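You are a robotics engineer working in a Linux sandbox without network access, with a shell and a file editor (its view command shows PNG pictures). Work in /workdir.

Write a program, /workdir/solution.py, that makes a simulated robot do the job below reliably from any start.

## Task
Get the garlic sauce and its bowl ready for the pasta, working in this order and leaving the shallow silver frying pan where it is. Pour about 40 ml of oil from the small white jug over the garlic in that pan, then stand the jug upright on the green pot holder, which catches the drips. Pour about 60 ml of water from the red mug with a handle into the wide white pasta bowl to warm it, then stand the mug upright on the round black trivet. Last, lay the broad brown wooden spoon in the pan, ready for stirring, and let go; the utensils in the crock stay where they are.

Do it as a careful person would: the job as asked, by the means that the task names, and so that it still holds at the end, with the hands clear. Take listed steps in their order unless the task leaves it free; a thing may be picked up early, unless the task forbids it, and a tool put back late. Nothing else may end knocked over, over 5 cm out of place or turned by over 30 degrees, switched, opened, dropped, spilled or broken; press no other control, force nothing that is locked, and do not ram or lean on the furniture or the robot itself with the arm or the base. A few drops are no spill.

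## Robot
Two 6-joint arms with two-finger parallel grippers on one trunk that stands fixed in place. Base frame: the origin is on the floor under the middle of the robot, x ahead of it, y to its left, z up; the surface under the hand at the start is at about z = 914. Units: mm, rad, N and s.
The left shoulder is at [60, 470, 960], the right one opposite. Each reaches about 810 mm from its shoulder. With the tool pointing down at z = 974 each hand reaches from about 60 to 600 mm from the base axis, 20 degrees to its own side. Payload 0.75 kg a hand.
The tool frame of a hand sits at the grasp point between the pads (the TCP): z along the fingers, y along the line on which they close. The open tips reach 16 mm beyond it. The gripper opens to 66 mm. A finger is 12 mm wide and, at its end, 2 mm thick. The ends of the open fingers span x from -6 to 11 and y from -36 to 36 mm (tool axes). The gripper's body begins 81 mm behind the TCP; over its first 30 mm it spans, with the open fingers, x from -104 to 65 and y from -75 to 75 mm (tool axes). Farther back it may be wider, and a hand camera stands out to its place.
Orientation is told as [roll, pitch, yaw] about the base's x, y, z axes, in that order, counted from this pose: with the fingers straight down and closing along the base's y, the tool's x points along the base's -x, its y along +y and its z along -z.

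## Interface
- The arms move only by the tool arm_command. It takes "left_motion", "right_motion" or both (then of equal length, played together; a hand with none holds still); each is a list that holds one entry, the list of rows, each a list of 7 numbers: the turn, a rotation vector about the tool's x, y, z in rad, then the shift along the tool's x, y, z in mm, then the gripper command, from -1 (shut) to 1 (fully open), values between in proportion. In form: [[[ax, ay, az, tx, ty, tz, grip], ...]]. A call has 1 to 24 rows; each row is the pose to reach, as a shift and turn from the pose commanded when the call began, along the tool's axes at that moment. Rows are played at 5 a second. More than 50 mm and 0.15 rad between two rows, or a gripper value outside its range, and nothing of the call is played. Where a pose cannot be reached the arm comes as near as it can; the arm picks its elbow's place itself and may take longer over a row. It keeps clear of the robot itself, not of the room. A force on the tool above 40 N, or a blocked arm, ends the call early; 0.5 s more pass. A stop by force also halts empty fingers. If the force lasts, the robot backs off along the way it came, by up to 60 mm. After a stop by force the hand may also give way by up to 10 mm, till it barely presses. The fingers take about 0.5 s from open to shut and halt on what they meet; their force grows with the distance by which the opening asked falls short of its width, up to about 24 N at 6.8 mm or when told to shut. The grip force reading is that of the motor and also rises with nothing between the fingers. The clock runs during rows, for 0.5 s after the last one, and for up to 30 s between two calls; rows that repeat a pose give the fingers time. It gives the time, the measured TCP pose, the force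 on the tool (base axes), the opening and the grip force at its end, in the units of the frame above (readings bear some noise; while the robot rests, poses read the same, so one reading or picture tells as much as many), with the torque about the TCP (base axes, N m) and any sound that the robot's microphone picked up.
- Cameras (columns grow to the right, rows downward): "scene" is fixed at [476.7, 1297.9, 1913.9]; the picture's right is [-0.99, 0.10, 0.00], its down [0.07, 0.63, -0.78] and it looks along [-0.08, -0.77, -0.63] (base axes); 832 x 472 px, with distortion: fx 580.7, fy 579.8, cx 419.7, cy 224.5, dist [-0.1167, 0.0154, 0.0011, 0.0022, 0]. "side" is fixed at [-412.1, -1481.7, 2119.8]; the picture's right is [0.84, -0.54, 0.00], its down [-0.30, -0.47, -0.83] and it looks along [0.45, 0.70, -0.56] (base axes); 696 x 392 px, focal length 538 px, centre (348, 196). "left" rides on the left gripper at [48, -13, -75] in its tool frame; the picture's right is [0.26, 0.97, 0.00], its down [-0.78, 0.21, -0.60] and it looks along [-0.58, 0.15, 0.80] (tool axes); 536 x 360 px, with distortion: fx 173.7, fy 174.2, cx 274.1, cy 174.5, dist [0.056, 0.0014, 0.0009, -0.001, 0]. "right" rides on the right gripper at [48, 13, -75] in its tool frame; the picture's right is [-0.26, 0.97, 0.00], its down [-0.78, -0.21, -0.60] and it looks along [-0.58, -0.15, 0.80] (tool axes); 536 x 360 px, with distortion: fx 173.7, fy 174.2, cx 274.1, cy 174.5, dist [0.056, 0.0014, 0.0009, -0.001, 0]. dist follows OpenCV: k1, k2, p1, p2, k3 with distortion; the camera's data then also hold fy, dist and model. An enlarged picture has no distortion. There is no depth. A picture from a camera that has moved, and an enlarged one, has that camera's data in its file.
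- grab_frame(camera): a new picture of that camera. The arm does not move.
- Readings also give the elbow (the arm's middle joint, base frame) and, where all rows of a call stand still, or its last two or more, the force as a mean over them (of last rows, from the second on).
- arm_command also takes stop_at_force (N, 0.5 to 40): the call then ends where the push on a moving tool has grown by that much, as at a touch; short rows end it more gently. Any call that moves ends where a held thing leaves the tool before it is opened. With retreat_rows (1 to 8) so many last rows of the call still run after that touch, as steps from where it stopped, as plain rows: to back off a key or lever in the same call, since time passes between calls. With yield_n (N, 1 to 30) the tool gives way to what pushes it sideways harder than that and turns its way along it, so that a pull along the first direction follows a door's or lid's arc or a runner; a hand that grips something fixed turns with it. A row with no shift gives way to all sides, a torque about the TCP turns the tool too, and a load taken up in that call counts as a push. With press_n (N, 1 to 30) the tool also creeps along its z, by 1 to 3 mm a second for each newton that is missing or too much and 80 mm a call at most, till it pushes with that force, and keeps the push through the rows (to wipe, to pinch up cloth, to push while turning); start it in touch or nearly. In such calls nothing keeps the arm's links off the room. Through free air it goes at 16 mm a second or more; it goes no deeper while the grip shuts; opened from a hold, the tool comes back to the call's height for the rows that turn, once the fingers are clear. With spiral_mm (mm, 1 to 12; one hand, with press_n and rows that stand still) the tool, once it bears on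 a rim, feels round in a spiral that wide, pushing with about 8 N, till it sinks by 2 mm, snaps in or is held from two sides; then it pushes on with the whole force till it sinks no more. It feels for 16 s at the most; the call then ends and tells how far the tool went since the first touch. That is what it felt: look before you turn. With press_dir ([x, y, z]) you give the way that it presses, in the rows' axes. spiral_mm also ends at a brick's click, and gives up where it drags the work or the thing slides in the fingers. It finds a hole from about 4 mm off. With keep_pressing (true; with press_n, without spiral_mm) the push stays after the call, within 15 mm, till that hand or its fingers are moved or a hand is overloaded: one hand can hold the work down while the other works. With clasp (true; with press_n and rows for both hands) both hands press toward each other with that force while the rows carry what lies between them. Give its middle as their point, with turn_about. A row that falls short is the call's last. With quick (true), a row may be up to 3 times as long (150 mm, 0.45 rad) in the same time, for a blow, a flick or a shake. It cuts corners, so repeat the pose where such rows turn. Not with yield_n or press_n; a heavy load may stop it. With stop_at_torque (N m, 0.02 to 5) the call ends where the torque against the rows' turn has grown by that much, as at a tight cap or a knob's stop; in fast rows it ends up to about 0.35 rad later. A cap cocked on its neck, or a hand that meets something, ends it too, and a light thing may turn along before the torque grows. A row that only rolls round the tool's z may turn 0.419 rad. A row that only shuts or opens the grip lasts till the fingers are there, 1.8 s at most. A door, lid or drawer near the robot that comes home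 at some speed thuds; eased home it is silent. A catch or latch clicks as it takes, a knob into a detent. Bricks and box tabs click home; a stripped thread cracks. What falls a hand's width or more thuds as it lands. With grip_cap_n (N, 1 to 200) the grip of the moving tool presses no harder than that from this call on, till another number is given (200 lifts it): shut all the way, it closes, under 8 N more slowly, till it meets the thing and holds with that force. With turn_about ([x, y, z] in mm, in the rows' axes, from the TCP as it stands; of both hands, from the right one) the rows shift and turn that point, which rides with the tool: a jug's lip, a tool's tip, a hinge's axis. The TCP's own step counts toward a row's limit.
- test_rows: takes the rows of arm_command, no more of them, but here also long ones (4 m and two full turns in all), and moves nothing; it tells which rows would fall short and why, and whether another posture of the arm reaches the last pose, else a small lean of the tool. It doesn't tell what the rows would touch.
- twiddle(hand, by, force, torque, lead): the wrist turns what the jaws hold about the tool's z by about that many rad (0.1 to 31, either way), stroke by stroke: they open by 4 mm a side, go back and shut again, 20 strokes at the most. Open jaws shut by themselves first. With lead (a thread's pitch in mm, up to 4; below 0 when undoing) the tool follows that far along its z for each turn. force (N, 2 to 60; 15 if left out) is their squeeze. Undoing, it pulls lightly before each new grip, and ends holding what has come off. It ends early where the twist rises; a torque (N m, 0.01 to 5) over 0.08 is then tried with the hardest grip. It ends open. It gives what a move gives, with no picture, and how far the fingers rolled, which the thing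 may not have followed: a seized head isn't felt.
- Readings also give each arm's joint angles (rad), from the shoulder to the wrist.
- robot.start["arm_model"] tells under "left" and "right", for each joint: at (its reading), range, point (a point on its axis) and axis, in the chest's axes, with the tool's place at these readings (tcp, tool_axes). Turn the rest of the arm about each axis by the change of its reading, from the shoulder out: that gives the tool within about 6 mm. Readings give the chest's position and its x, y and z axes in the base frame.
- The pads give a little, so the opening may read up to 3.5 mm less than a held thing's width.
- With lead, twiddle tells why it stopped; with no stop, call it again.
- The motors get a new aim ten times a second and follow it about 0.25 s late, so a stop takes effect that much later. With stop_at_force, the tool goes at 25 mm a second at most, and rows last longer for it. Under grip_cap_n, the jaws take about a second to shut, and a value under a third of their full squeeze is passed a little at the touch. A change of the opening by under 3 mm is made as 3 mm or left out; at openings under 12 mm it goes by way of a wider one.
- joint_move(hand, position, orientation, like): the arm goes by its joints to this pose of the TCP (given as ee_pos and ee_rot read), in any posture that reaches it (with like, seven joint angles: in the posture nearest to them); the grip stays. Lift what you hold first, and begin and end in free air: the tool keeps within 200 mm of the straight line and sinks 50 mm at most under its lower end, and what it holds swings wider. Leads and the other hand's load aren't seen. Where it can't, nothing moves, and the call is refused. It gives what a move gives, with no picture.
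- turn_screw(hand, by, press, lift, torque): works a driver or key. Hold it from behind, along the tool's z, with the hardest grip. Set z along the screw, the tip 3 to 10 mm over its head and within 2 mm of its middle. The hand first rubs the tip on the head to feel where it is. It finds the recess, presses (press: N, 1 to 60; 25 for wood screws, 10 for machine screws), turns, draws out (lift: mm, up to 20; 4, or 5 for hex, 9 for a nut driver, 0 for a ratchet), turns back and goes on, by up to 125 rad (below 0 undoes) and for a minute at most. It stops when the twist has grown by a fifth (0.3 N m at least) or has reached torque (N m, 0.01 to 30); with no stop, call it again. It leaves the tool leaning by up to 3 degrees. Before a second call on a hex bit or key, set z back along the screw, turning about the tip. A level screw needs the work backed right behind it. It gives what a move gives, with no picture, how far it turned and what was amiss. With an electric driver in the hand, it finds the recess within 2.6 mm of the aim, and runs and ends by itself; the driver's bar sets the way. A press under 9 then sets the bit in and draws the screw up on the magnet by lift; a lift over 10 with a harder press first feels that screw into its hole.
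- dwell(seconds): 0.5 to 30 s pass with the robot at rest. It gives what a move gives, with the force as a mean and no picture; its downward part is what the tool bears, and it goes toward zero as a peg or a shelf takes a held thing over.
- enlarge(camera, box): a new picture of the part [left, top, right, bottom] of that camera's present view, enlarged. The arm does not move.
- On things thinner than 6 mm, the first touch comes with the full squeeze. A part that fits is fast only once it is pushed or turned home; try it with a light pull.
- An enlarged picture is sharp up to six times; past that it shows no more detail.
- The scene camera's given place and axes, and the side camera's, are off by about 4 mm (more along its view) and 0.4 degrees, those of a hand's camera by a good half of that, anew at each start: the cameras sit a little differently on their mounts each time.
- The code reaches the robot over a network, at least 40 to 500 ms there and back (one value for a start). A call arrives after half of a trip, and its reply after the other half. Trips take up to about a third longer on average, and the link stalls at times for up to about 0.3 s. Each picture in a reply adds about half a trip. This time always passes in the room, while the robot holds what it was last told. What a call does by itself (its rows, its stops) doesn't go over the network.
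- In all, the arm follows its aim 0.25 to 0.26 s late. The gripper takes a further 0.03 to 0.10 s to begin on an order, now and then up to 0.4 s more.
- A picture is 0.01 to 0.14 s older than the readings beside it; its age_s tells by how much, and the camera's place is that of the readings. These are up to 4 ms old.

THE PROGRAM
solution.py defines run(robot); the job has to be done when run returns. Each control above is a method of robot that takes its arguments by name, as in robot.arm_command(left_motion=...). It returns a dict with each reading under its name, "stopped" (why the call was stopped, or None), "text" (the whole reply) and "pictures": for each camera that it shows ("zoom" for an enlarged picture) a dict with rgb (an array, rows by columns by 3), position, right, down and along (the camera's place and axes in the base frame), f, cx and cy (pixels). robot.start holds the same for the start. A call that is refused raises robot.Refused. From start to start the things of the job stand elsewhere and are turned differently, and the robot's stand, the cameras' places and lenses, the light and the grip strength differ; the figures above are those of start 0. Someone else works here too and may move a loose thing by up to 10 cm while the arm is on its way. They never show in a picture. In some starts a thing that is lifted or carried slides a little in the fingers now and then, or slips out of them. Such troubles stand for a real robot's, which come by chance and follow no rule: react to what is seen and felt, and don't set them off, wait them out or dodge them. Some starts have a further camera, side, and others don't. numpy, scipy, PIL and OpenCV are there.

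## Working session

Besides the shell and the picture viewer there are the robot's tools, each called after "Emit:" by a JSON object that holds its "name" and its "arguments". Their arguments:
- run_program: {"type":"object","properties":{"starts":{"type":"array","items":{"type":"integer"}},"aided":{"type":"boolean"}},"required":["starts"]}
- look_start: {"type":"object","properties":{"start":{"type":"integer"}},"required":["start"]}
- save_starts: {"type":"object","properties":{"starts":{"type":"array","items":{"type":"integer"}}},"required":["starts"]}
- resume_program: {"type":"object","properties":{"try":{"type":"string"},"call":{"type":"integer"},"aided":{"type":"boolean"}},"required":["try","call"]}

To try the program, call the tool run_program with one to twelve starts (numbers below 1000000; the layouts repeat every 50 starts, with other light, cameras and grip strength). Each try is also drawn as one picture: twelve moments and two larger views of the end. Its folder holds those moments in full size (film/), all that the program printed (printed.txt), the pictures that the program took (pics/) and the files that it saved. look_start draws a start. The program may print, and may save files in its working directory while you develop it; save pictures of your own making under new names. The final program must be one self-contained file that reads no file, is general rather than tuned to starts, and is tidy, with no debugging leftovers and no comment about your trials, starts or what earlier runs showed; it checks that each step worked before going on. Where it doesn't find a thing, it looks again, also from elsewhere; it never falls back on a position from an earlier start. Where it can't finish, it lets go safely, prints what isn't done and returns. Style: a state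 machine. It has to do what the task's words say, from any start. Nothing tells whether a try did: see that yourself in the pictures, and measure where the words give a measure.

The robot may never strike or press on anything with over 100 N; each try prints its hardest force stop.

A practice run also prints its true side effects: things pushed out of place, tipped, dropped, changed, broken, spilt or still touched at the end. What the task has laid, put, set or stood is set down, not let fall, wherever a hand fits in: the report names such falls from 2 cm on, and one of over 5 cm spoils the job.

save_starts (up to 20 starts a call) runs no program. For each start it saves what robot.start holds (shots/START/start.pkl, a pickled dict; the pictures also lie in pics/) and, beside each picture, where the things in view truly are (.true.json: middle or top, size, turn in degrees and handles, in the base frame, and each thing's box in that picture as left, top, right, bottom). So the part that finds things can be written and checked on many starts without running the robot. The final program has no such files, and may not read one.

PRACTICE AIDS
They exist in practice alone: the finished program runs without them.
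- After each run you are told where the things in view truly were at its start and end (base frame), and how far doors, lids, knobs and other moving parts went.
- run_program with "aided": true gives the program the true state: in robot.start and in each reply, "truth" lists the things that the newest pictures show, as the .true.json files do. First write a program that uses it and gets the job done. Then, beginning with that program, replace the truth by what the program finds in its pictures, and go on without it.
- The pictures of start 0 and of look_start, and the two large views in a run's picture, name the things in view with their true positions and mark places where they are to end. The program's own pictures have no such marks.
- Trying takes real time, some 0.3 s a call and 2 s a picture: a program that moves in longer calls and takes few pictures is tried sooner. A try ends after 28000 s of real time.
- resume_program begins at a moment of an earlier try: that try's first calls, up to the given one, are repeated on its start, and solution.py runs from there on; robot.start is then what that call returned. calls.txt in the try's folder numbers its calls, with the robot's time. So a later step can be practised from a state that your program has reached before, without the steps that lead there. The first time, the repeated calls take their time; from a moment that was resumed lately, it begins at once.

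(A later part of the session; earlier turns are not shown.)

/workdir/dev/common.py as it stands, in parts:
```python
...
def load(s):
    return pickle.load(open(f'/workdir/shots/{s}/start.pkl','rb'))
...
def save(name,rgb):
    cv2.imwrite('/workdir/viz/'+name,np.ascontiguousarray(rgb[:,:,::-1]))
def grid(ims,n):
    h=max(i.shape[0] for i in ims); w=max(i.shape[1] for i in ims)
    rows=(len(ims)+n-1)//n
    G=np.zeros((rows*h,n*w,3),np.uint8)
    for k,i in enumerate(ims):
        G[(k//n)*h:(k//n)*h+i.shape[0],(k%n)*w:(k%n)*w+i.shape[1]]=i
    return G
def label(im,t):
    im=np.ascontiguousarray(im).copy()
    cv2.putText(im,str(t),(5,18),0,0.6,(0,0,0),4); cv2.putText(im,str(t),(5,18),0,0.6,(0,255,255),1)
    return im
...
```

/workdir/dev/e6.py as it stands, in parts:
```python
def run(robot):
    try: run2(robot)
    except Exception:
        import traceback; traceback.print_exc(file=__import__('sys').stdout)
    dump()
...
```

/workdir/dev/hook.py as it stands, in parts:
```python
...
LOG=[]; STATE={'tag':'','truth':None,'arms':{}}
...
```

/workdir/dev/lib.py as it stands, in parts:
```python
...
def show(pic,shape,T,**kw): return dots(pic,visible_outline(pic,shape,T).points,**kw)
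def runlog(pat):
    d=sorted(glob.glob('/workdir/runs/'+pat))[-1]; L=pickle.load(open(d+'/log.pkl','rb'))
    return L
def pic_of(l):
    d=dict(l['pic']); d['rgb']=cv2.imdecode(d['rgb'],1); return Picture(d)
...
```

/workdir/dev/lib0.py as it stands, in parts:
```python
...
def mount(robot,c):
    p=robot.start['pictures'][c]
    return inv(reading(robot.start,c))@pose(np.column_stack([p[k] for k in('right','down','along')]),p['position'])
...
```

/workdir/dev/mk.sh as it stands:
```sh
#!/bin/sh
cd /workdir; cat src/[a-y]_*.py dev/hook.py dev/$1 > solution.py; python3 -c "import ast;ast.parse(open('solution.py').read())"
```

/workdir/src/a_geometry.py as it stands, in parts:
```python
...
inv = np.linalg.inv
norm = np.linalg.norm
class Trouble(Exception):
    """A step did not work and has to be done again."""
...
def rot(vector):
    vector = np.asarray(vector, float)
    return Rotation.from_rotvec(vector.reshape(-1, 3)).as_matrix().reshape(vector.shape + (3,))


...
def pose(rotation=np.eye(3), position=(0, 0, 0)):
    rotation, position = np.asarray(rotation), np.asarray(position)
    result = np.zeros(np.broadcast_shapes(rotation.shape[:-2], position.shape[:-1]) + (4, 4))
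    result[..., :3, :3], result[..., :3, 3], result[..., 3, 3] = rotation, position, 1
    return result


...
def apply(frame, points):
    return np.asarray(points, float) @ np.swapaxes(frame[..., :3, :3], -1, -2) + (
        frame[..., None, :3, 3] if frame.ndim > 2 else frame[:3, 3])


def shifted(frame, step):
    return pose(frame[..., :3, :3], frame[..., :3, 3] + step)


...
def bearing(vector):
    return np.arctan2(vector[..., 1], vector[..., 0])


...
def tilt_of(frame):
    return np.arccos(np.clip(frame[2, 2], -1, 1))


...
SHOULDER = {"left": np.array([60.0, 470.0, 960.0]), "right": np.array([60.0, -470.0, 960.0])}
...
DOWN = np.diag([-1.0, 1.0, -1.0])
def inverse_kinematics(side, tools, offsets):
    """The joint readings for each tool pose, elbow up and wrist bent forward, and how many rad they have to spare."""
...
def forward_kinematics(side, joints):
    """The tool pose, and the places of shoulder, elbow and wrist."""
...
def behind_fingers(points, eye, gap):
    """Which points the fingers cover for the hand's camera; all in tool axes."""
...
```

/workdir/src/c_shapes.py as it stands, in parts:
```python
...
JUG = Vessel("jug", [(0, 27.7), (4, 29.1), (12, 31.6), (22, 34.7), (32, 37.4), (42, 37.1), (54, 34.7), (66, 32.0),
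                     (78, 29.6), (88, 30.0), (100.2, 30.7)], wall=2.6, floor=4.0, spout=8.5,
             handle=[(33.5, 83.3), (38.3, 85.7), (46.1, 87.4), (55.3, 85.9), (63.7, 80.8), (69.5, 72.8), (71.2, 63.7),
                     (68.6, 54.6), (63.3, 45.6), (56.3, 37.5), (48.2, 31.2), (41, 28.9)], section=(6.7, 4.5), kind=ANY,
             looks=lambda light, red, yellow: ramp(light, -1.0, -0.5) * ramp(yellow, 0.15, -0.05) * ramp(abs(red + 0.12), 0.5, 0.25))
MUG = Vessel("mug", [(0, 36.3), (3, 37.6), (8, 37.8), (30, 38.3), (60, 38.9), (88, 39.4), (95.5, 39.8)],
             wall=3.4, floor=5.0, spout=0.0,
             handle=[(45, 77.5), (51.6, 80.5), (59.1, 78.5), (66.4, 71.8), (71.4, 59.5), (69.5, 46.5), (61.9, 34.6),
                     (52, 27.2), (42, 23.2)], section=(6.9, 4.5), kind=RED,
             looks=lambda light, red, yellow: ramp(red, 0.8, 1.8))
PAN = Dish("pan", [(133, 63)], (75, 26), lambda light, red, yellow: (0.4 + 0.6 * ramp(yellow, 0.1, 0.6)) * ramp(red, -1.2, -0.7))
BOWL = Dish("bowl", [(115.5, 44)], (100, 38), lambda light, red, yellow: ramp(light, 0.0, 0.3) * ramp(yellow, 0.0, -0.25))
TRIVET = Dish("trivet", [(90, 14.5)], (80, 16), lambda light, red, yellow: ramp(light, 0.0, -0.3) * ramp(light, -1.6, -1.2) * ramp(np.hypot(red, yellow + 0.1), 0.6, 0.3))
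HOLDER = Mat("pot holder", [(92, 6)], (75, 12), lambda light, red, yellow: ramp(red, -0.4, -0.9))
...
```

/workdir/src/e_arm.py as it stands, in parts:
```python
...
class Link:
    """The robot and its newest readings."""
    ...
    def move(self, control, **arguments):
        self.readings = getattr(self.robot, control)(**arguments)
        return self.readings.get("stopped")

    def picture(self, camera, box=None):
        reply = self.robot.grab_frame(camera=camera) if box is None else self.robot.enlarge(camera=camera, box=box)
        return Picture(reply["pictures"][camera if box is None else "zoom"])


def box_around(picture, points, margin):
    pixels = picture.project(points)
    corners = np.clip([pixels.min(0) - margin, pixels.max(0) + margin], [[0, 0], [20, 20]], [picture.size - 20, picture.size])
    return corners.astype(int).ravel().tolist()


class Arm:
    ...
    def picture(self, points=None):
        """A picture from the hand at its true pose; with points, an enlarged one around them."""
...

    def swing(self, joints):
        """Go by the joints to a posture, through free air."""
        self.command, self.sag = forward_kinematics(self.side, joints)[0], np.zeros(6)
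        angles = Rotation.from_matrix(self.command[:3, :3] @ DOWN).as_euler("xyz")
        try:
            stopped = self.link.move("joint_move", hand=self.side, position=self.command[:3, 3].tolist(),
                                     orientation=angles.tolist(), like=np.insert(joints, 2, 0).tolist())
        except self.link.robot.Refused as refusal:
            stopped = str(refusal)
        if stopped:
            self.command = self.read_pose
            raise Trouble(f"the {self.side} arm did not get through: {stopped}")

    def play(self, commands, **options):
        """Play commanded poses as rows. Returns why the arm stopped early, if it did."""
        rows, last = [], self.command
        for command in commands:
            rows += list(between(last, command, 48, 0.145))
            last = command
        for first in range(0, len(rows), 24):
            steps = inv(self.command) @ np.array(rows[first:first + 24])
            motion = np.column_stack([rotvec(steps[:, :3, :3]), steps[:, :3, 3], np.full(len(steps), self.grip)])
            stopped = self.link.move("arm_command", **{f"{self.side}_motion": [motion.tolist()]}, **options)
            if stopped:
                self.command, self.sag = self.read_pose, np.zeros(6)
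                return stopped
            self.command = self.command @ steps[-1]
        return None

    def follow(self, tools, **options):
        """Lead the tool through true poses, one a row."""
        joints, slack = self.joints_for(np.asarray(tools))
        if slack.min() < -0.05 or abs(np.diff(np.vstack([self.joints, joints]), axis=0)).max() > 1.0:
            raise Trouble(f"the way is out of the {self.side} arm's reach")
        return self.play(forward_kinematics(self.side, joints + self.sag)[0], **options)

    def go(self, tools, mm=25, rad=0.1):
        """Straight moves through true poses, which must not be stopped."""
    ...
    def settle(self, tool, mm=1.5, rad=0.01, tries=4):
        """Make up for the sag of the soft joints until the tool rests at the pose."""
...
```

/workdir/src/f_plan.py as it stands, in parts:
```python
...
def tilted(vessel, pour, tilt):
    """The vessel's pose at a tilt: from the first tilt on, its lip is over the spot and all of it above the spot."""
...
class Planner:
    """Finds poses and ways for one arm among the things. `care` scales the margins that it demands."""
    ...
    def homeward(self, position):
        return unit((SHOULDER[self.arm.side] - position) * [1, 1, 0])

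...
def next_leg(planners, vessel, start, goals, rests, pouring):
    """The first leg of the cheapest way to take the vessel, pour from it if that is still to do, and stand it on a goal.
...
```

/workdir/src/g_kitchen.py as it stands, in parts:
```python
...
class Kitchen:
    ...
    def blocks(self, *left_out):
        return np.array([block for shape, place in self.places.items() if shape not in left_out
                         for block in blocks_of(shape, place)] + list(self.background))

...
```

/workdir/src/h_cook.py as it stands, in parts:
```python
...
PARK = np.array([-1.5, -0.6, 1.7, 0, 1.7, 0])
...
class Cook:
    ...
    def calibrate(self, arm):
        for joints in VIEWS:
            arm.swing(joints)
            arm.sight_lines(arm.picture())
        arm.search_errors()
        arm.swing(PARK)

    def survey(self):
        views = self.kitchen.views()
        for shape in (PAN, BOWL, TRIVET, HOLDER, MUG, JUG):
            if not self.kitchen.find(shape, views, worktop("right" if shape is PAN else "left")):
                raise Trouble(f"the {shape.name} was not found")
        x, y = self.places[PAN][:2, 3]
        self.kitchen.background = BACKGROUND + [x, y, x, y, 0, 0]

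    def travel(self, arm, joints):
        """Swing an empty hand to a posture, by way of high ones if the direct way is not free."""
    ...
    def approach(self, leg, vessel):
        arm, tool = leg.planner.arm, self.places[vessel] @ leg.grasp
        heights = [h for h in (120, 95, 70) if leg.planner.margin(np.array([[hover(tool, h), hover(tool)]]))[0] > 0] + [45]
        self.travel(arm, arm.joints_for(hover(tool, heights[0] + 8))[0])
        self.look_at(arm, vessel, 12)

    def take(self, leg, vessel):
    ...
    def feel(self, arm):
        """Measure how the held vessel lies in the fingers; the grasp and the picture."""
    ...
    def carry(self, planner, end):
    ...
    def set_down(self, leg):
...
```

```bash
cd /workdir; python3 - <<'E'
s=open('/workdir/src/e_arm.py').read()
old=s[s.index('    def swing(self'):s.index('    def play(self')]
new='''    def swing(self, joints, halvings=3):
        """Go by the joints to a posture, through free air. A long or refused swing is made in halves."""
        start, stopped = self.joints, "the way is too long"
        if abs(joints - start)[0] < 1.3 or not halvings:
            goal = forward_kinematics(self.side, joints)[0]
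            angles = Rotation.from_matrix(goal[:3, :3] @ DOWN).as_euler("xyz")
            try:
                stopped = self.link.move("joint_move", hand=self.side, position=goal[:3, 3].tolist(),
                                         orientation=angles.tolist(), like=np.insert(joints, 2, 0).tolist())
                self.command, self.sag, halvings = self.read_pose if stopped else goal, np.zeros(6), 0
            except self.link.robot.Refused as refusal:
                stopped = str(refusal)
        if halvings:
            self.swing((start + joints) / 2, halvings - 1)
            self.swing(joints, halvings - 1)
        elif stopped:
            raise Trouble(f"the {self.side} arm did not get through: {stopped}")

'''
open('/workdir/src/e_arm.py','w').write(s.replace(old,new))
E
sed -i "s/import traceback; traceback.print_exc(file=__import__('sys').stdout)/import traceback; traceback.print_exc(limit=-3,file=__import__('sys').stdout)/" dev/e6.py; dev/mk.sh e6.py
```

```text
(no output)
```

Emit:
{"name": "run_program", "arguments": {"starts": [1], "aided": true}}

```text
start 1: the program ran to its end; ended at 105 s after 62 calls; force stops 0; side effects: milk jug is still touched; picture: runs/012_start1/film.png
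truly, at the start (base frame, mm): milk jug middle [332.0, 148.0, 964.0], turned -6.0 degrees; frying pan middle [379.0, -192.0, 978.0], turned -118.0 degrees; pot holder middle [360.0, 330.0, 920.0], turned -90.0 degrees; mug middle [479.0, 153.0, 961.0], turned 156.0 degrees; pasta bowl middle [360.0, 678.0, 936.0], turned -31.0 degrees; trivet middle [560.0, 330.0, 923.0], turned -90.0 degrees; wooden spoon middle [538.0, -494.0, 943.0], turned -90.0 degrees; burner grate middle [422.0, -538.0, 922.0], turned -90.0 degrees; front right burner knob middle [253.0, -519.0, 838.0], turned to 0.0 degrees (shut 0.0, open 165.0); back right burner knob middle [253.0, -619.0, 838.0], turned to 0.0 degrees (shut 0.0, open 165.0); oven knob middle [253.0, -317.0, 838.0], turned to 0.0 degrees (shut 0.0, open 265.0); stock pot lid middle [649.0, -538.0, 1094.0], turned 0.0 degrees; stock pot middle [649.0, -538.0, 1003.0], turned 0.0 degrees; back left burner knob middle [253.0, -15.0, 838.0], turned to 0.0 degrees (shut 0.0, open 165.0); burner grate middle [646.0, -538.0, 922.0], turned 90.0 degrees; spoon rest middle [661.0, -348.0, 930.0], turned -1.0 degrees
truly, at the end (base frame, mm): milk jug middle [373.0, 53.0, 1040.0], turned -14.0 degrees; frying pan middle [379.0, -192.0, 978.0], turned -118.0 degrees; pot holder middle [360.0, 330.0, 920.0], turned -90.0 degrees; mug middle [479.0, 153.0, 961.0], turned 156.0 degrees; pasta bowl middle [360.0, 678.0, 936.0], turned -31.0 degrees; trivet middle [560.0, 330.0, 923.0], turned -90.0 degrees; wooden spoon middle [538.0, -494.0, 943.0], turned -90.0 degrees; burner grate middle [422.0, -100.0, 922.0], turned -90.0 degrees; back left burner knob middle [253.0, -15.0, 838.0], turned to 0.0 degrees (shut 0.0, open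 165.0); cast iron griddle middle [649.0, -48.0, 1027.0], turned 120.0 degrees; front left burner knob middle [253.0, -115.0, 838.0], turned to 0.0 degrees (shut 0.0, open 165.0); garlic dish middle [670.0, 150.0, 937.0], turned -90.0 degrees; saucepan middle [634.0, -175.0, 993.0], turned -115.0 degrees; burner grate middle [646.0, -100.0, 922.0], turned 90.0 degrees; pepper mill middle [770.0, 150.0, 1004.0], turned -90.0 degrees; salt shaker middle [720.0, 275.0, 958.0], turned -90.0 degrees
truly, parts that move: front right burner knob turns from 0 (shut) to 165 (open) degrees: 0 at the start, 0 to 0 on the way, 0 at the end; back right burner knob turns from 0 (shut) to 165 (open) degrees: 0 at the start, 0 to 0 on the way, 0 at the end; oven knob turns from 0 (shut) to 265 (open) degrees: 0 at the start, 0 to 0 on the way, 0 at the end; back left burner knob turns from 0 (shut) to 165 (open) degrees: 0 at the start, 0 to 0 on the way, 0 at the end; front left burner knob turns from 0 (shut) to 165 (open) degrees: 0 at the start, 0 to 0 on the way, 0 at the end; top drawer slides from 0 (shut) to 575 (open) mm: 0 at the start, 0 to 0 on the way, 0 at the end
nt64(20), pull=array([-75.75, 117.73,   0.  ]), first=np.float64(0.7)) az 40.33188903191628 lean 0.1499999999999988
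   look jug support 0.51 shift [ 0.17  0.53  0.15  1.72 -2.64  0.38] spread [0.34 0.25 0.25 0.19 0.31 0.48] #11
   look jug support 0.44 shift [ 0.05  0.01 -0.07  1.05  0.57 -0.08] spread [0.28 0.21 0.23 0.21 0.28 0.34] #12
   miss [-0.07 -0.05 -0.19  1.13  0.35  0.99] sag [ 0.08 -0.07  0.28  0.06 -0.63 -0.02] 
   look jug support 0.41 shift [ 0.11  0.01 -0.28 -0.21  0.17 -0.72] spread [0.16 0.15 0.17 0.09 0.14 0.16] #13
   miss [ 0.08  0.02 -0.49  0.68  0.04  0.24] sag [ 0.08 -0.07  0.28  0.06 -0.63 -0.02] 
   gap 4.6 
   in hand support 0.37 [ 0.75  0.26 -0.93  0.31 -2.97 -1.41] spread [0.22 0.19 0.37 0.12 0.16 0.18] tilt 1.7 gap 4.6 #14
   in hand support 0.45 [-0.07 -0.36 -0.14 -1.3   0.44  0.52] spread [0.31 0.24 0.46 0.14 0.25 0.22] tilt 1.1 gap 4.6 #15
   in hand support 0.42 [-0.03 -0.19  0.58 -0.04  0.08 -0.47] spread [0.26 0.22 0.45 0.12 0.2  0.2 ] tilt 0.3 gap 4.6 #16
stop None
   in hand support 0.40 [-0.42  1.23  0.15  1.68  0.43  1.55] spread [0.32 0.17 0.23 0.1  0.16 0.15] tilt 46.9 gap 4.5 #17
TILT 50 46.923623372161494 [ -0.02   1.18 -27.81]
   in hand support 0.26 [-0.38 -2.02  0.3   1.54  0.71  2.16] spread [0.89 0.85 1.11 0.45 0.79 0.52] tilt 1.7 gap 4.5 #18
stop None
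   in hand support 0.20 [-0.96  0.    0.23 -1.83  1.5   0.12] spread [0.58 0.29 0.22 0.13 0.22 0.28] tilt 55.0 gap 4.2 #19
TILT 55 55.02967677210318 [ 2.17  0.56 -4.32]
   in hand support 0.35 [-0.69 -0.14  0.42 -0.57  0.89  0.  ] spread [0.46 0.27 0.48 0.16 0.38 0.25] tilt 1.3 gap 4.2 #20
stop None
   in hand support 0.27 [ 0.21 -0.37 -0.55 -2.05  0.02 -0.23] spread [0.46 0.26 0.33 0.17 0.22 0.25] tilt 59.2 gap 3.8 #21
TILT 60 59.16680213544855 [ 2.6   4.14 -3.77]
   in hand support 0.30 [-0.86 -0.49  0.52 -0.3   0.65  3.02] spread [0.34 0.43 0.47 0.22 0.27 0.25] tilt 0.8 gap 3.4 #22
Traceback (most recent call last):
  File "solution.py", line 1245, in run
    try: run2(robot)
         ~~~~^^^^^^^
  File "solution.py", line 1261, in run2
    print('stop',a.follow(tilted(v,leg.pour,tl)@G)); c.link.move('dwell',seconds=3); G2,p=c.feel(a); tt=np.degrees(tilt_of(a.tool@a.load[1])); print('TILT',deg,tt,(a.tool@inv(G)-tilted(v,leg.pour,t))[:3,3])
                 ~~~~~~~~^^^^^^^^^^^^^^^^^^^^^^^^^
  File "solution.py", line 762, in follow
    raise Trouble(f"the way is out of the {self.side} arm's reach")
<run_path>.Trouble: the way is out of the left arm's reach
```

```bash
cd /workdir/dev; head -c 1500 ../runs/012_start1/printed.txt; cat >> lib.py <<'E'
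SH={s.name:s for s in (JUG,MUG,PAN,BOWL,TRIVET,HOLDER)}
def lpic(l):
    p=pic_of(l)
    if 'pose' in l:
        p.pose=l['pose']
        if l['camera'] in SHOULDER:
            c=l['camera']; mount=l['mount'][c]; r=l['read']; rp=pose(Rotation.from_euler("xyz",r[c+'_ee_rot']).as_matrix()@DOWN,r[c+'_ee_pos'])
            tool=p.pose@inv(pic_of(l).pose)@rp; p.tool=tool
            p.hidden=lambda q: behind_fingers(apply(inv(tool),q),mount[:3,3],r[c+'_finger_gap'])
    return p
def sheet(run,idx,name='a.png',n=3,w=420,mark=True,gam=.7):
    L=runlog(run) if isinstance(run,str) else run; ims=[]
    for i in idx:
        l=L[i]; p=lpic(l); k=w/max(p.size)
        im=cv2.resize((255*(p.rgb/255.)**gam).astype(np.uint8),None,fx=k,fy=k,interpolation=cv2.INTER_AREA)
        if mark and l.get('shape') in SH: im=show(p,SH[l['shape']],l['frame'],k=k,im=im)
        ims.append(label(im,i))
    save(name,grid(ims,n))
E
python3 -c "
from lib import *
sheet('012_start1',[11,12,13,14,16,17,18,19,20,21,22],n=4,w=400)"
```

```text
errors [-0.14 -0.56  0.35  0.56 -1.52 -0.13  0.16  0.06  0.   -0.1  -0.    0.18 -0.1   0.25 -0.63]
   found pan [0.27 0.27] [425.18 -97.54 914.  ] 0.0 
   found bowl [0.6  0.57] [361.4  683.41 914.  ] 0.0 
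   found trivet [0.33 0.24] [559.5 333.  914. ] 0.0 
   found pot holder [0.36 0.3 ] [346.63 335.29 914.  ] 0.0 
   examine mug [0.27 0.28] [495.84 149.43 914.  ] 0.5 [496.34 149.89 914.9 ] 
   found mug [0.27 0.28] [496.34 149.89 914.  ] 156.171 
   examine jug [0.26 0.38] [313.23 156.16 914.  ] 0.531 [314.45 152.97 915.37] 
   found jug [0.26 0.38] [314.45 152.97 914.  ] -6.038 
jug 4.922675447523549 Pour(lip=np.float64(3.141592653589793), heading=np.float64(2.7227136331111534), spot=array([397.52, -44.42, 997.  ]), rise=np.int64(20), pull=array([-75.75, 117.73,   0.  ]), first=np.float64(0.7)) az 40.33188903191628 lean 0.1499999999999988
   look jug support 0.51 shift [ 0.17  0.53  0.15  1.72 -2.64  0.38] spread [0.34 0.25 0.25 0.19 0.31 0.48] #11
   look jug support 0.44 shift [ 0.05  0.01 -0.07  1.05  0.57 -0.08] spread [0.28 0.21 0.23 0.21 0.28 0.34] #12
   miss [-0.07 -0.05 -0.19  1.13  0.35  0.99] sag [ 0.08 -0.07  0.28  0.06 -0.63 -0.02] 
   look jug support 0.41 shift [ 0.11  0.01 -0.28 -0.21  0.17 -0.72] spread [0.16 0.15 0.17 0.09 0.14 0.16] #13
   miss [ 0.08  0.02 -0.49  0.68  0.04  0.24] sag [ 0.08 -0.07  0.28  0.06 -0.63 -0.02] 
   gap 4.6 
   in hand support 0.37 [ 0.75  0.26 -0.93  0.31 -2.97 -1.41] spread [0.22 0.19 0.37 0.12 0.16 0.18] tilt 1.7 gap 4.6 #
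```

View /workdir/viz/a.png

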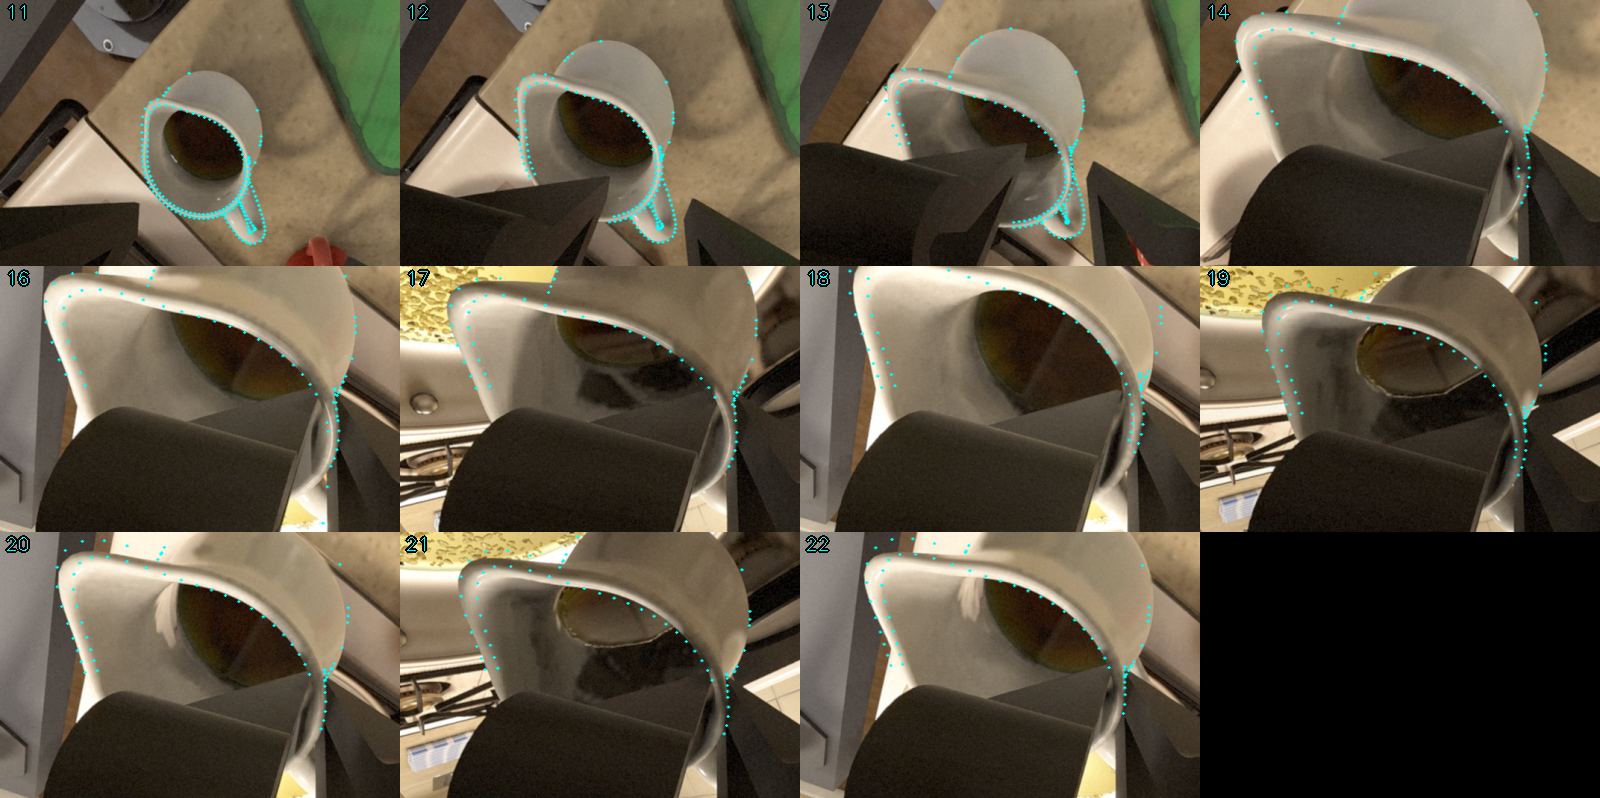

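```bash
cd /workdir; cat >> dev/hook.py <<'E'
MOVES=[]
def _move(self,control,**arguments):
    r=_move0(self,control,**arguments)
    MOVES.append(dict(control=control,args=arguments,tag=STATE['tag'],npic=len(LOG),read={k:v for k,v in self.readings.items() if k not in('pictures','truth','text')},truth=self.readings.get('truth'),load={s:a.load and (a.load[0].name,a.load[1]) for s,a in STATE['arms'].items()},before={s:a.command for s,a in STATE['arms'].items()}))
    return r
Link.move=_move
def dump(): _pk.dump(LOG,open('log.pkl','wb')); _pk.dump(MOVES,open('moves.pkl','wb'))
E
cat > dev/e7.py <<'E'
def run(robot):
    try: run2(robot)
    except Exception:
        import traceback; traceback.print_exc(limit=-3,file=__import__('sys').stdout)
    dump()
def run2(robot):
    c=Cook(robot); c.arms['right'].swing(PARK); a=c.arms['left']; c.calibrate(a)
    c.survey(); P=c.places
    def chunks(tools,n=3):
        for k in range(0,len(tools),n): a.follow(tools[k:k+n])
    for v,tg,goal in ((JUG,PAN,HOLDER),(MUG,BOWL,TRIVET)):
        STATE['tag']=v.name
        pl=Planner(a,c.kitchen.blocks(v)); g=P[goal][:3,3]; spots=np.array([[*(g+d*pl.homeward(g)+goal.top*Z),d/15] for d in (0,18,35)])
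        cost,leg=next_leg([pl],v,P[v],spots,[],(tg,P[tg],(0.7,1.35))); print(v.name,cost,'az',np.degrees(bearing(leg.grasp[:3,3])),'lean',np.arccos(-leg.grasp[2,2]))
        c.approach(leg,v); c.take(leg,v)
        a.go(shifted(a.tool,20*Z),mm=8); c.feel(a)
        pour=leg.pour._replace(spot=leg.pour.spot+25*Z)
        c.carry(pl,tilted(v,pour,0.)); G,p=c.feel(a); a.settle(tilted(v,pour,0.)@G); G,p=c.feel(a); LOG[-1]['gauge']=0
        for deg in (50,60,70):
            t=np.radians(deg); tl=np.r_[np.arange(0.07,t-.2,.07),np.linspace(t-.2,t,10)]
            chunks(tilted(v,pour,tl)@G); c.link.move('dwell',seconds=3); G2,p=c.feel(a); tt=np.degrees(tilt_of(a.tool@a.load[1])); print('TILT',deg,tt,(a.tool@inv(G)-tilted(v,pour,t))[:3,3])
            if deg==70: c.kitchen.picture('scene',box_around(c.kitchen.picture('scene'),apply(a.tool@a.load[1],v.hull),30))
            chunks(tilted(v,pour,np.linspace(t,0,18))@G); c.link.move('dwell',seconds=1); _,p=c.feel(a); LOG[-1]['gauge']=tt
        c.set_down(leg)
    c.travel(a,PARK)
E
dev/mk.sh e7.py
```

```text
(no output)
```

Emit:
{"name": "run_program", "arguments": {"starts": [1,9], "aided": true}}

```text
start 1: the program ran to its end; ended at 61 s after 45 calls; force stops 0; side effects: milk jug is still touched; picture: runs/013_start1/film.png
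truly, at the start (base frame, mm): milk jug middle [332.0, 148.0, 964.0], turned -6.0 degrees; frying pan middle [379.0, -192.0, 978.0], turned -118.0 degrees; pot holder middle [360.0, 330.0, 920.0], turned -90.0 degrees; mug middle [479.0, 153.0, 961.0], turned 156.0 degrees; pasta bowl middle [360.0, 678.0, 936.0], turned -31.0 degrees; trivet middle [560.0, 330.0, 923.0], turned -90.0 degrees; wooden spoon middle [538.0, -494.0, 943.0], turned -90.0 degrees; burner grate middle [422.0, -538.0, 922.0], turned -90.0 degrees; front right burner knob middle [253.0, -519.0, 838.0], turned to 0.0 degrees (shut 0.0, open 165.0); back right burner knob middle [253.0, -619.0, 838.0], turned to 0.0 degrees (shut 0.0, open 165.0); oven knob middle [253.0, -317.0, 838.0], turned to 0.0 degrees (shut 0.0, open 265.0); stock pot lid middle [649.0, -538.0, 1094.0], turned 0.0 degrees; stock pot middle [649.0, -538.0, 1003.0], turned 0.0 degrees; back left burner knob middle [253.0, -15.0, 838.0], turned to 0.0 degrees (shut 0.0, open 165.0); burner grate middle [646.0, -538.0, 922.0], turned 90.0 degrees; spoon rest middle [661.0, -348.0, 930.0], turned -1.0 degrees
truly, at the end (base frame, mm): milk jug middle [331.0, 149.0, 978.0], turned -3.0 degrees; frying pan middle [379.0, -192.0, 978.0], turned -118.0 degrees; pot holder middle [360.0, 330.0, 920.0], turned -90.0 degrees; mug middle [479.0, 153.0, 961.0], turned 156.0 degrees; pasta bowl middle [360.0, 678.0, 936.0], turned -31.0 degrees; trivet middle [560.0, 330.0, 923.0], turned -90.0 degrees; wooden spoon middle [538.0, -494.0, 943.0], turned -90.0 degrees; back left burner knob middle [253.0, -15.0, 838.0], turned to 0.0 degrees (shut 0.0, open 165.0); burner grate middle [422.0, -100.0, 922.0], turned -90.0 degrees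; front left burner knob middle [253.0, -115.0, 838.0], turned to 0.0 degrees (shut 0.0, open 165.0); garlic dish middle [670.0, 150.0, 937.0], turned -90.0 degrees; top drawer middle [552.0, 371.0, 785.0], slid to 0.0 (shut 0.0, open 575.0); salt shaker middle [720.0, 275.0, 958.0], turned -90.0 degrees; cast iron griddle middle [649.0, -48.0, 1027.0], turned 120.0 degrees; burner grate middle [646.0, -100.0, 922.0], turned 90.0 degrees; pepper mill middle [770.0, 150.0, 1004.0], turned -90.0 degrees
truly, parts that move: front right burner knob turns from 0 (shut) to 165 (open) degrees: 0 at the start, 0 to 0 on the way, 0 at the end; back right burner knob turns from 0 (shut) to 165 (open) degrees: 0 at the start, 0 to 0 on the way, 0 at the end; oven knob turns from 0 (shut) to 265 (open) degrees: 0 at the start, 0 to 0 on the way, 0 at the end; back left burner knob turns from 0 (shut) to 165 (open) degrees: 0 at the start, 0 to 0 on the way, 0 at the end; front left burner knob turns from 0 (shut) to 165 (open) degrees: 0 at the start, 0 to 0 on the way, 0 at the end; top drawer slides from 0 (shut) to 575 (open) mm: 0 at the start, 0 to 0 on the way, 0 at the end
   found pan [0.27 0.28] [425.18 -97.53 914.  ] 0.0 
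   found bowl [0.6  0.57] [360.1  683.38 914.  ] 0.0 
   found trivet [0.32 0.23] [560.36 333.71 914.  ] 0.0 
   found pot holder [0.36 0.3 ] [346.63 336.73 914.  ] 0.0 
   examine mug [0.27 0.28] [497.12 150.7  914.  ] 0.496 [497.09 150.47 914.6 ] 
   found mug [0.27 0.28] [497.09 150.47 914.  ] 156.301 
   examine jug [0.27 0.38] [314.9  155.27 914.  ] 0.529 [314.94 152.82 915.57] 
   found jug [0.27 0.38] [314.94 152.82 914.  ] -5.986 
jug 4.922675447523549 az 40.33188903191628 lean 0.1499999999999988
   look jug support 0.50 shift [-0.13  0.6   0.26  1.64 -2.84  0.11] spread [0.27 0.22 0.22 0.14 0.25 0.39] #11
   look jug support 0.44 shift [-0.    0.13 -0.22  1.21  1.3  -0.14] spread [0.26 0.21 0.22 0.17 0.25 0.25] #12
   miss [-0.31 -0.1  -0.11  1.1   2.22  2.13] sag [ 0.08 -0.59 -0.5   0.09 -0.27 -0.11] 
   look jug support 0.42 shift [ 0.08  0.04 -0.14 -0.31  0.27  0.17] spread [0.16 0.14 0.16 0.08 0.13 0.13] #13
   miss [-0.25 -0.31 -0.33 -0.8  -0.66  2.59] sag [ 0.01 -0.29 -0.31  0.08  0.08 -0.11] 
   look jug support 0.42 shift [ 0.04  0.04  0.09  0.04 -0.07  0.17] spread [0.17 0.16 0.17 0.1  0.15 0.14] #14
   miss [-0.25 -0.06  0.3   0.14  0.75  2.07] sag [ 0.08 -1.24 -0.39  0.05 -0.08  0.07] 
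   gap 4.6 
   in hand support 0.36 [-0.08  0.44 -0.78 -0.33 -1.12 -0.91] spread [0.24 0.24 0.68 0.15 0.17 0.25] tilt 1.4 gap 4.6 #15
Traceback (most recent call last):
  File "solution.py", line 1252, in run
    try: run2(robot)
         ~~~~^^^^^^^
  File "solution.py", line 1268, in run2
    c.carry(pl,tilted(v,pour,0.)); G,p=c.feel(a); a.settle(tilted(v,pour,0.)@G); G,p=c.feel(a); LOG[-1]['gauge']=0
    ~~~~~~~^^^^^^^^^^^^^^^^^^^^^^
  File "solution.py", line 1193, in carry
    raise Trouble(f"no way was found for the {vessel.name}")
<run_path>.Trouble: no way was found for the jug

start 9: the program ran to its end; ended at 67 s after 45 calls; force stops 0; side effects: milk jug is still touched; picture: runs/013_start9/film.png
truly, at the start (base frame, mm): milk jug middle [353.0, 206.0, 964.0], turned -22.0 degrees; frying pan middle [379.0, -142.0, 978.0], turned -118.0 degrees; pot holder middle [360.0, 380.0, 920.0], turned -90.0 degrees; mug middle [554.0, 222.0, 961.0], turned -3.0 degrees; pasta bowl middle [367.0, 651.0, 936.0], turned 163.0 degrees; trivet middle [560.0, 380.0, 923.0], turned -90.0 degrees; wooden spoon middle [538.0, -444.0, 943.0], turned -90.0 degrees; burner grate middle [422.0, -488.0, 922.0], turned -90.0 degrees; front right burner knob middle [253.0, -469.0, 838.0], turned to 0.0 degrees (shut 0.0, open 165.0); back right burner knob middle [253.0, -569.0, 838.0], turned to 0.0 degrees (shut 0.0, open 165.0); stock pot lid middle [649.0, -488.0, 1094.0], turned 0.0 degrees; oven knob middle [253.0, -267.0, 838.0], turned to 0.0 degrees (shut 0.0, open 265.0); stock pot middle [649.0, -488.0, 1003.0], turned 0.0 degrees; burner grate middle [646.0, -488.0, 922.0], turned 90.0 degrees; back left burner knob middle [253.0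, 35.0, 838.0], turned to 0.0 degrees (shut 0.0, open 165.0); spoon rest middle [661.0, -298.0, 930.0], turned -1.0 degrees
truly, at the end (base frame, mm): milk jug middle [407.0, -56.0, 1100.0], turned -74.0 degrees; frying pan middle [379.0, -142.0, 978.0], turned -118.0 degrees; pot holder middle [360.0, 380.0, 920.0], turned -90.0 degrees; mug middle [554.0, 222.0, 961.0], turned -3.0 degrees; pasta bowl middle [367.0, 651.0, 936.0], turned 163.0 degrees; trivet middle [560.0, 380.0, 923.0], turned -90.0 degrees; wooden spoon middle [538.0, -444.0, 943.0], turned -90.0 degrees; burner grate middle [422.0, -50.0, 922.0], turned -90.0 degrees; cast iron griddle middle [649.0, 2.0, 1027.0], turned 120.0 degrees; saucepan middle [634.0, -125.0, 993.0], turned -115.0 degrees; burner grate middle [646.0, -50.0, 922.0], turned 90.0 degrees; front left burner knob middle [253.0, -65.0, 838.0], turned to 0.0 degrees (shut 0.0, open 165.0); back left burner knob middle [253.0, 35.0, 838.0], turned to 0.0 degrees (shut 0.0, open 165.0); garlic dish middle [670.0, 200.0, 937.0], turned -90.0 degrees; back right burner knob middle [253.0, -569.0, 838.0], turned to 0.0 degrees (shut 0.0, open 165.0); spoon rest middle [661.0, -298.0, 930.0], turned -1.0 degrees
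truly, parts that move: front right burner knob turns from 0 (shut) to 165 (open) degrees: 0 at the start, 0 to 0 on the way, 0 at the end; back right burner knob turns from 0 (shut) to 165 (open) degrees: 0 at the start, 0 to 0 on the way, 0 at the end; oven knob turns from 0 (shut) to 265 (open) degrees: 0 at the start, 0 to 0 on the way, 0 at the end; back left burner knob turns from 0 (shut) to 165 (open) degrees: 0 at the start, 0 to 0 on the way, 0 at the end; top drawer slides from 0 (shut) to 575 (open) mm: 0 at the start, 0 to 0 on the way, 0 at the end; front left burner knob turns from 0 (shut) to 165 (open) degrees: 0 at the start, 0 to 0 on the way, 0 at the end
   found pan [0.34 0.32] [426.21 -52.1  914.  ] 0.0 
   found bowl [0.62 0.42] [366.06 654.35 914.  ] 0.0 
   found trivet [0.42 0.27] [557.92 382.03 914.  ] 0.0 
   found pot holder [0.36 0.21] [333.74 385.6  914.  ] 0.0 
   examine mug [0.29 0.25] [537.09 224.38 914.  ] 0.489 [529.17 228.   915.11] 
   found mug [0.29 0.25] [529.17 228.   914.  ] -2.589 
   examine jug [0.2  0.08] [700.17 680.94 914.  ] 0.12 [704.95 687.02 914.17] 
   examine jug [0.28 0.  ] [328.52 218.52 914.  ] 0.423 [328.91 219.46 916.03] 
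   found jug [0.28 0.  ] [328.91 219.46 914.  ] -21.639 
jug 4.130525280419445 az 71.64946444307002 lean 0.3000000000000005
   look jug support 0.54 shift [ 0.64  0.14  0.33  2.15 -9.88  0.71] spread [0.16 0.17 0.2  0.15 0.16 0.32] #12
   look jug support 0.45 shift [ 0.31  0.15  0.12  0.84  0.15 -0.35] spread [0.21 0.21 0.21 0.2  0.21 0.23] #13
   miss [ 0.2  -0.15  0.08  1.47 -1.63  0.05] sag [0. 0. 0. 0. 0. 0.] 
   look jug support 0.41 shift [ 0.08  0.02  0.09  0.13 -0.17 -0.68] spread [0.21 0.16 0.32 0.12 0.18 0.16] #14
   miss [-0.27 -0.05  0.23 -0.81  0.67 -0.49] sag [ 0.16  0.03 -0.7  -0.2   0.02 -0.03] 
   gap 4.6 
   in hand support 0.37 [-2.36  0.17 -0.03 -0.13  2.61  1.83] spread [0.49 0.66 0.75 0.49 0.36 0.27] tilt 2.8 gap 4.2 #15
   in hand support 0.42 [-1.02 -0.89  1.42  0.16  1.63  3.21] spread [0.28 0.27 0.5  0.19 0.24 0.24] tilt 0.8 gap 3.8 #16
   in hand support 0.41 [ 0.07 -0.45  0.44 -0.94 -0.21 -0.29] spread [0.5  0.34 0.53 0.23 0.44 0.23] tilt 0.5 gap 3.8 #17
Traceback (most recent call last):
  File "solution.py", line 1271, in run2
    chunks(tilted(v,pour,tl)@G); c.link.move('dwell',seconds=3); G2,p=c.feel(a); tt=np.degrees(tilt_of(a.tool@a.load[1])); print('TILT',deg,tt,(a.tool@inv(G)-tilted(v,pour,t))[:3,3])
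    ~~~~~~^^^^^^^^^^^^^^^^^^^^^
  File "solution.py", line 1260, in chunks
    for k in range(0,len(tools),n): a.follow(tools[k:k+n])
                                    ~~~~~~~~^^^^^^^^^^^^^^
  File "solution.py", line 762, in follow
    raise Trouble(f"the way is out of the {self.side} arm's reach")
<run_path>.Trouble: the way is out of the left arm's reach
```

```bash
cd /workdir/dev; cat > t8.py <<'E'
from lib import *
d=sorted(glob.glob('/workdir/runs/'+sys.argv[1]))[-1]; M=pickle.load(open(d+'/moves.pkl','rb')); side=sys.argv[3] if len(sys.argv)>3 else 'left'
prev=None
for k,m in enumerate(M):
    r=m['read']; rp=pose(Rotation.from_euler("xyz",r[side+'_ee_rot']).as_matrix()@DOWN,r[side+'_ee_pos']); q=inverse_kinematics(side,rp,np.zeros(6))[0]
    if m['control']=='arm_command' and side+'_motion' in m['args']:
        row=np.array(m['args'][side+'_motion'][0][-1]); cmd=m['before'][side]@pose(rot(row[:3]),row[3:6]); n=len(m['args'][side+'_motion'][0])
    elif m['control']=='joint_move' and m['args']['hand']==side: cmd=pose(Rotation.from_euler("xyz",m['args']['orientation']).as_matrix()@DOWN,m['args']['position']); n=0
    else: continue
    qc=inverse_kinematics(side,cmd,np.zeros(6))[0]
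    if prev is not None and k>=int(sys.argv[2]):
        f=lambda v,fm:' '.join(fm%x for x in v)
        print('%3d p%2d n%2d'%(k,m['npic'],n),'dq',f((qc-prev)*57.3,'%5.1f'),'|lag',f((q-qc)*57.3,'%5.2f'),'|',f((rp-cmd)[:3,3],'%5.1f'),'| r %3.0f'%norm((rp[:3,3]-SHOULDER[side])[:2]),'gap',r[side+'_finger_gap'],r[side+'_grip_force'],'L' if m['load'][side] else '',r['stopped'] or '')
    prev=qc
E
python3 t8.py 013_start9 2;python3 t8.py 013_start1 12; python3 -c "
from lib import *
sheet('013_start9',[14,15,16,17],n=4,w=400)"
```

```text
  3 p 1 n 0 dq  37.2   8.6 -11.5  34.4  20.1  74.5 |lag -0.06 -0.16  0.56 -0.56 -0.20 -0.17 |   1.5   1.1  -2.9 | r 299 gap 66.1 0.0  
  4 p 2 n 0 dq  -5.7   0.0   0.0 -68.8   0.0 -160.4 |lag  0.19 -0.02  0.53  0.38  0.10  0.33 |  -1.1  -1.7  -3.5 | r 299 gap 66.1 0.1  
  5 p 3 n 0 dq  -8.6  -8.6  14.3  40.1 -37.2 252.1 |lag  0.01  1.38  0.10 -0.16  0.24 -0.29 |   5.8  -2.8 -10.0 | r 359 gap 66.1 0.0  
  6 p 4 n 0 dq  22.9  11.5  -8.6 -22.9  -5.7 -315.1 |lag -0.23  0.02  0.65  0.29  0.54  0.14 |   0.2   1.7  -6.8 | r 424 gap 66.1 0.1  
  7 p 5 n 0 dq -68.9 -10.0   7.5   8.7  20.3  74.6 |lag  0.59  1.43 -0.04 -0.39 -0.05  0.01 |   7.1   0.0  -7.6 | r 330 gap 66.1 0.0  
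  8 p 5 n 0 dq -68.6 -10.0   6.8   8.5  19.8  74.4 |lag  0.00  0.95  0.04  0.07 -0.22 -0.69 |   0.6   4.4  -3.6 | r 218 gap 66.1 0.1  
  9 p12 n 0 dq  63.3   9.6  -1.7  -2.1  -6.8   1.7 |lag -0.30 -0.07  0.53  0.14  0.53 -0.03 |  -3.0  -0.2  -3.5 | r 272 gap 66.1 0.1  
 10 p12 n 0 dq  63.3   8.7  -1.7  -2.1  -6.6   2.4 |lag -0.20 -0.16  0.76  0.03  0.27 -0.03 |  -1.7   2.8  -4.1 | r 327 gap 66.1 0.0  
 11 p13 n 3 dq   0.0  -0.0   0.0  -0.0   0.0   0.0 |lag -0.10  0.00  0.55  0.17  0.20  0.05 |  -1.4   1.2  -3.7 | r 328 gap 31.9 0.0  
 12 p13 n 6 dq   1.1   5.1  10.9  -0.5 -16.0   1.8 |lag -0.17  0.02 -0.02  0.15  0.30 -0.15 |  -0.3   1.1  -0.4 | r 362 gap 31.9 0.0  
 13 p14 n 4 dq  -0.2   4.1   4.3  -0.2  -8.2   0.2 |lag -0.08 -0.29  0.21  0.18  0.23  0.04 |  -1.5   1.3   0.3 | r 376 gap 31.9 0.1  
 14 p14 n 2 dq   0.1   0.2  -0.2  -0.1  -0.2  -0.0 |lag -0.19 -0.12  0.52  0.30  0.11  0.01 |  -1.9   2.2  -2.6 | r 376 gap 31.9 0.0  
 15 p14 n 2 dq   0.1  -0.1  -0.3  -0.1   0.1   0.0 |lag -0.16 -0.00  0.77  0.18 -0.06  0.04 |  -2.1   2.5  -4.7 | r 377 gap 31.9 0.0  
 16 p14 n 2 dq  -0.0  -0.1  -0.3   0.1   0.1  -0.0 |lag -0.15  0.11  0.53  0.14 -0.01 -0.08 |  -1.3   1.9  -4.1 | r 379 gap 31.9 0.1  
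 17 p15 n 5 dq   0.0   0.0   0.0   0.0   0.0  -0.0 |lag -0.00  0.15  0.38 -0.05  0.12 -0.03 |  -1.3   1.4  -3.5 | r 379 gap 4.6 23.4  
 18 p15 n 3 dq   0.2  -0.5  -3.5  -0.2   4.0  -0.2 |lag  0.04  0.75  1.08 -0.07 -0.34  0.15 |  -1.8   1.5 -11.3 | r 379 gap 4.2 22.9 L 
 19 p16 n24 dq   8.6  29.2 -58.2  13.9  33.2 -40.1 |lag -0.19  0.66  0.35 -0.19  0.35  0.23 |   2.0   1.2  -8.1 | r 496 gap 3.8 22.9 L 
 20 p16 n 1 dq  -0.0  -1.1   4.0  -0.1  -2.8  -0.6 |lag -0.19  1.93  0.33 -0.02  0.31  0.14 |   3.6  -1.7 -18.9 | r 499 gap 3.8 23.2 L 
 21 p17 n 2 dq  -0.3   1.8  -6.3   0.9   5.3   2.9 |lag  0.16  0.75  0.33 -0.42  0.34 -0.17 |   0.5  -0.4  -8.8 | r 494 gap 3.8 22.8 L 
 22 p17 n 2 dq  -0.1  -0.6   2.4   0.1  -2.1  -0.8 |lag  0.14  1.45 -0.73 -0.50  1.12  0.34 |   1.4  -0.8  -9.5 | r 496 gap 3.8 23.8 L 
 23 p17 n 2 dq  -0.0  -0.7   1.3   0.1  -1.0  -0.6 |lag  0.07  2.04  0.52 -0.33 -0.03  0.13 |   3.6  -3.5 -20.8 | r 499 gap 3.8 22.2 L 
 24 p17 n 2 dq   0.1  -0.6  -0.7  -0.1   0.7   0.1 |lag  0.10  2.72  0.51 -0.34 -0.02  0.04 |   4.8  -5.3 -26.4 | r 498 gap 3.8 22.7 L 
 25 p18 n 3 dq  -1.0   8.1 -11.8   4.4  -7.0  -0.6 |lag  0.11  0.59  0.85 -0.70  0.70  0.14 |   0.3   1.6 -12.4 | r 552 gap 3.8 22.8 L 
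 26 p18 n 3 dq  -0.9   9.9 -13.7   4.9  -7.2  -1.1 |lag  0.04 -0.16  2.50 -0.40 -0.21 -0.34 |   0.5   0.9 -14.6 | r 612 gap 3.8 22.8 L 
 12 p12 n 6 dq   0.1   1.1  14.6   0.1 -15.7   0.3 |lag -0.18 -0.36  0.24 -0.07  0.21 -0.05 |  -0.4   2.6   1.1 | r 401 gap 32.0 0.0  
 13 p12 n 2 dq   0.1   0.3  -0.2   0.1  -0.2   0.0 |lag -0.15 -0.04  0.46 -0.05  0.16  0.06 |  -0.6   2.5  -2.3 | r 403 gap 32.0 0.0  
 14 p12 n 2 dq   0.0  -0.2  -0.2  -0.0   0.0  -0.1 |lag -0.12  0.32  0.49 -0.06  0.28  0.18 |  -0.7   2.3  -5.1 | r 403 gap 32.0 0.1  
 15 p12 n 2 dq  -0.0  -0.3  -0.1   0.0  -0.1  -0.1 |lag -0.06  0.68  0.51 -0.10  0.28  0.10 |  -0.5   1.8  -7.8 | r 404 gap 32.0 0.0  
 16 p12 n 2 dq  -0.1  -0.4  -0.0   0.0  -0.0   0.0 |lag -0.02  1.06  0.32 -0.12  0.37  0.06 |  -0.0   0.8  -9.4 | r 404 gap 32.0 0.1  
 17 p13 n 3 dq  -0.3   2.1   6.0   0.2  -8.0  -0.6 |lag  0.22 -0.03 -0.07 -0.22  0.37  0.13 |  -1.3   0.2   0.4 | r 412 gap 32.0 0.1  
 18 p13 n 2 dq  -0.2   0.5   0.5   0.1  -0.1  -0.0 |lag  0.10 -0.11  0.18  0.09 -0.07 -0.21 |  -1.2  -0.2  -0.2 | r 411 gap 32.0 0.0  
 19 p13 n 2 dq   0.0   0.2  -0.1  -0.2   0.3   0.3 |lag  0.04  0.19  0.20 -0.03 -0.05 -0.07 |  -0.5   0.3  -2.4 | r 410 gap 32.0 0.1  
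 20 p13 n 2 dq   0.1  -0.2  -0.0   0.0   0.0  -0.1 |lag -0.03  0.33  0.35 -0.10 -0.09  0.16 |  -0.2   1.0  -4.2 | r 410 gap 32.0 0.0  
 21 p13 n 2 dq   0.1  -0.2  -0.1   0.1   0.0  -0.2 |lag -0.09  0.56  0.35 -0.16  0.01  0.24 |   0.1   1.6  -6.0 | r 410 gap 32.0 0.0  
 22 p14 n 1 dq   0.1  -0.1   0.0  -0.1   0.1  -0.0 |lag -0.16  0.62  0.29 -0.05  0.11  0.18 |   0.2   1.7  -6.1 | r 409 gap 32.0 0.1  
 23 p14 n 2 dq   0.1  -0.3   0.0  -0.0  -0.2  -0.1 |lag -0.27  0.85  0.34 -0.00  0.13  0.07 |   0.6   2.2  -8.0 | r 410 gap 32.0 0.1  
 24 p14 n 2 dq   0.1  -0.2  -0.0  -0.0  -0.0   0.1 |lag -0.18  1.09  0.36  0.05  0.18 -0.05 |   0.0   1.7  -9.9 | r 410 gap 32.0 0.1  
 25 p14 n 2 dq  -0.0  -0.2  -0.0  -0.0  -0.0   0.1 |lag -0.05  1.30  0.41 -0.07  0.06 -0.08 |  -0.1   1.0 -11.6 | r 410 gap 32.0 0.1  
 26 p14 n 2 dq  -0.1  -0.2  -0.0   0.1   0.1   0.0 |lag  0.05  1.53  0.40 -0.15  0.01 -0.14 |  -0.1   0.4 -13.2 | r 410 gap 32.0 0.0  
 27 p15 n 5 dq   0.0   0.0   0.0  -0.0   0.0  -0.0 |lag  0.01  1.55  0.33 -0.26  0.05 -0.20 |   0.5   0.7 -13.0 | r 410 gap 4.6 33.4  
 28 p15 n 3 dq   0.1  -0.2  -3.3  -0.2   3.7  -0.1 |lag -0.01  1.71  1.02 -0.12 -0.15  0.08 |  -0.6   1.4 -17.9 | r 409 gap 4.6 33.1 L 
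```

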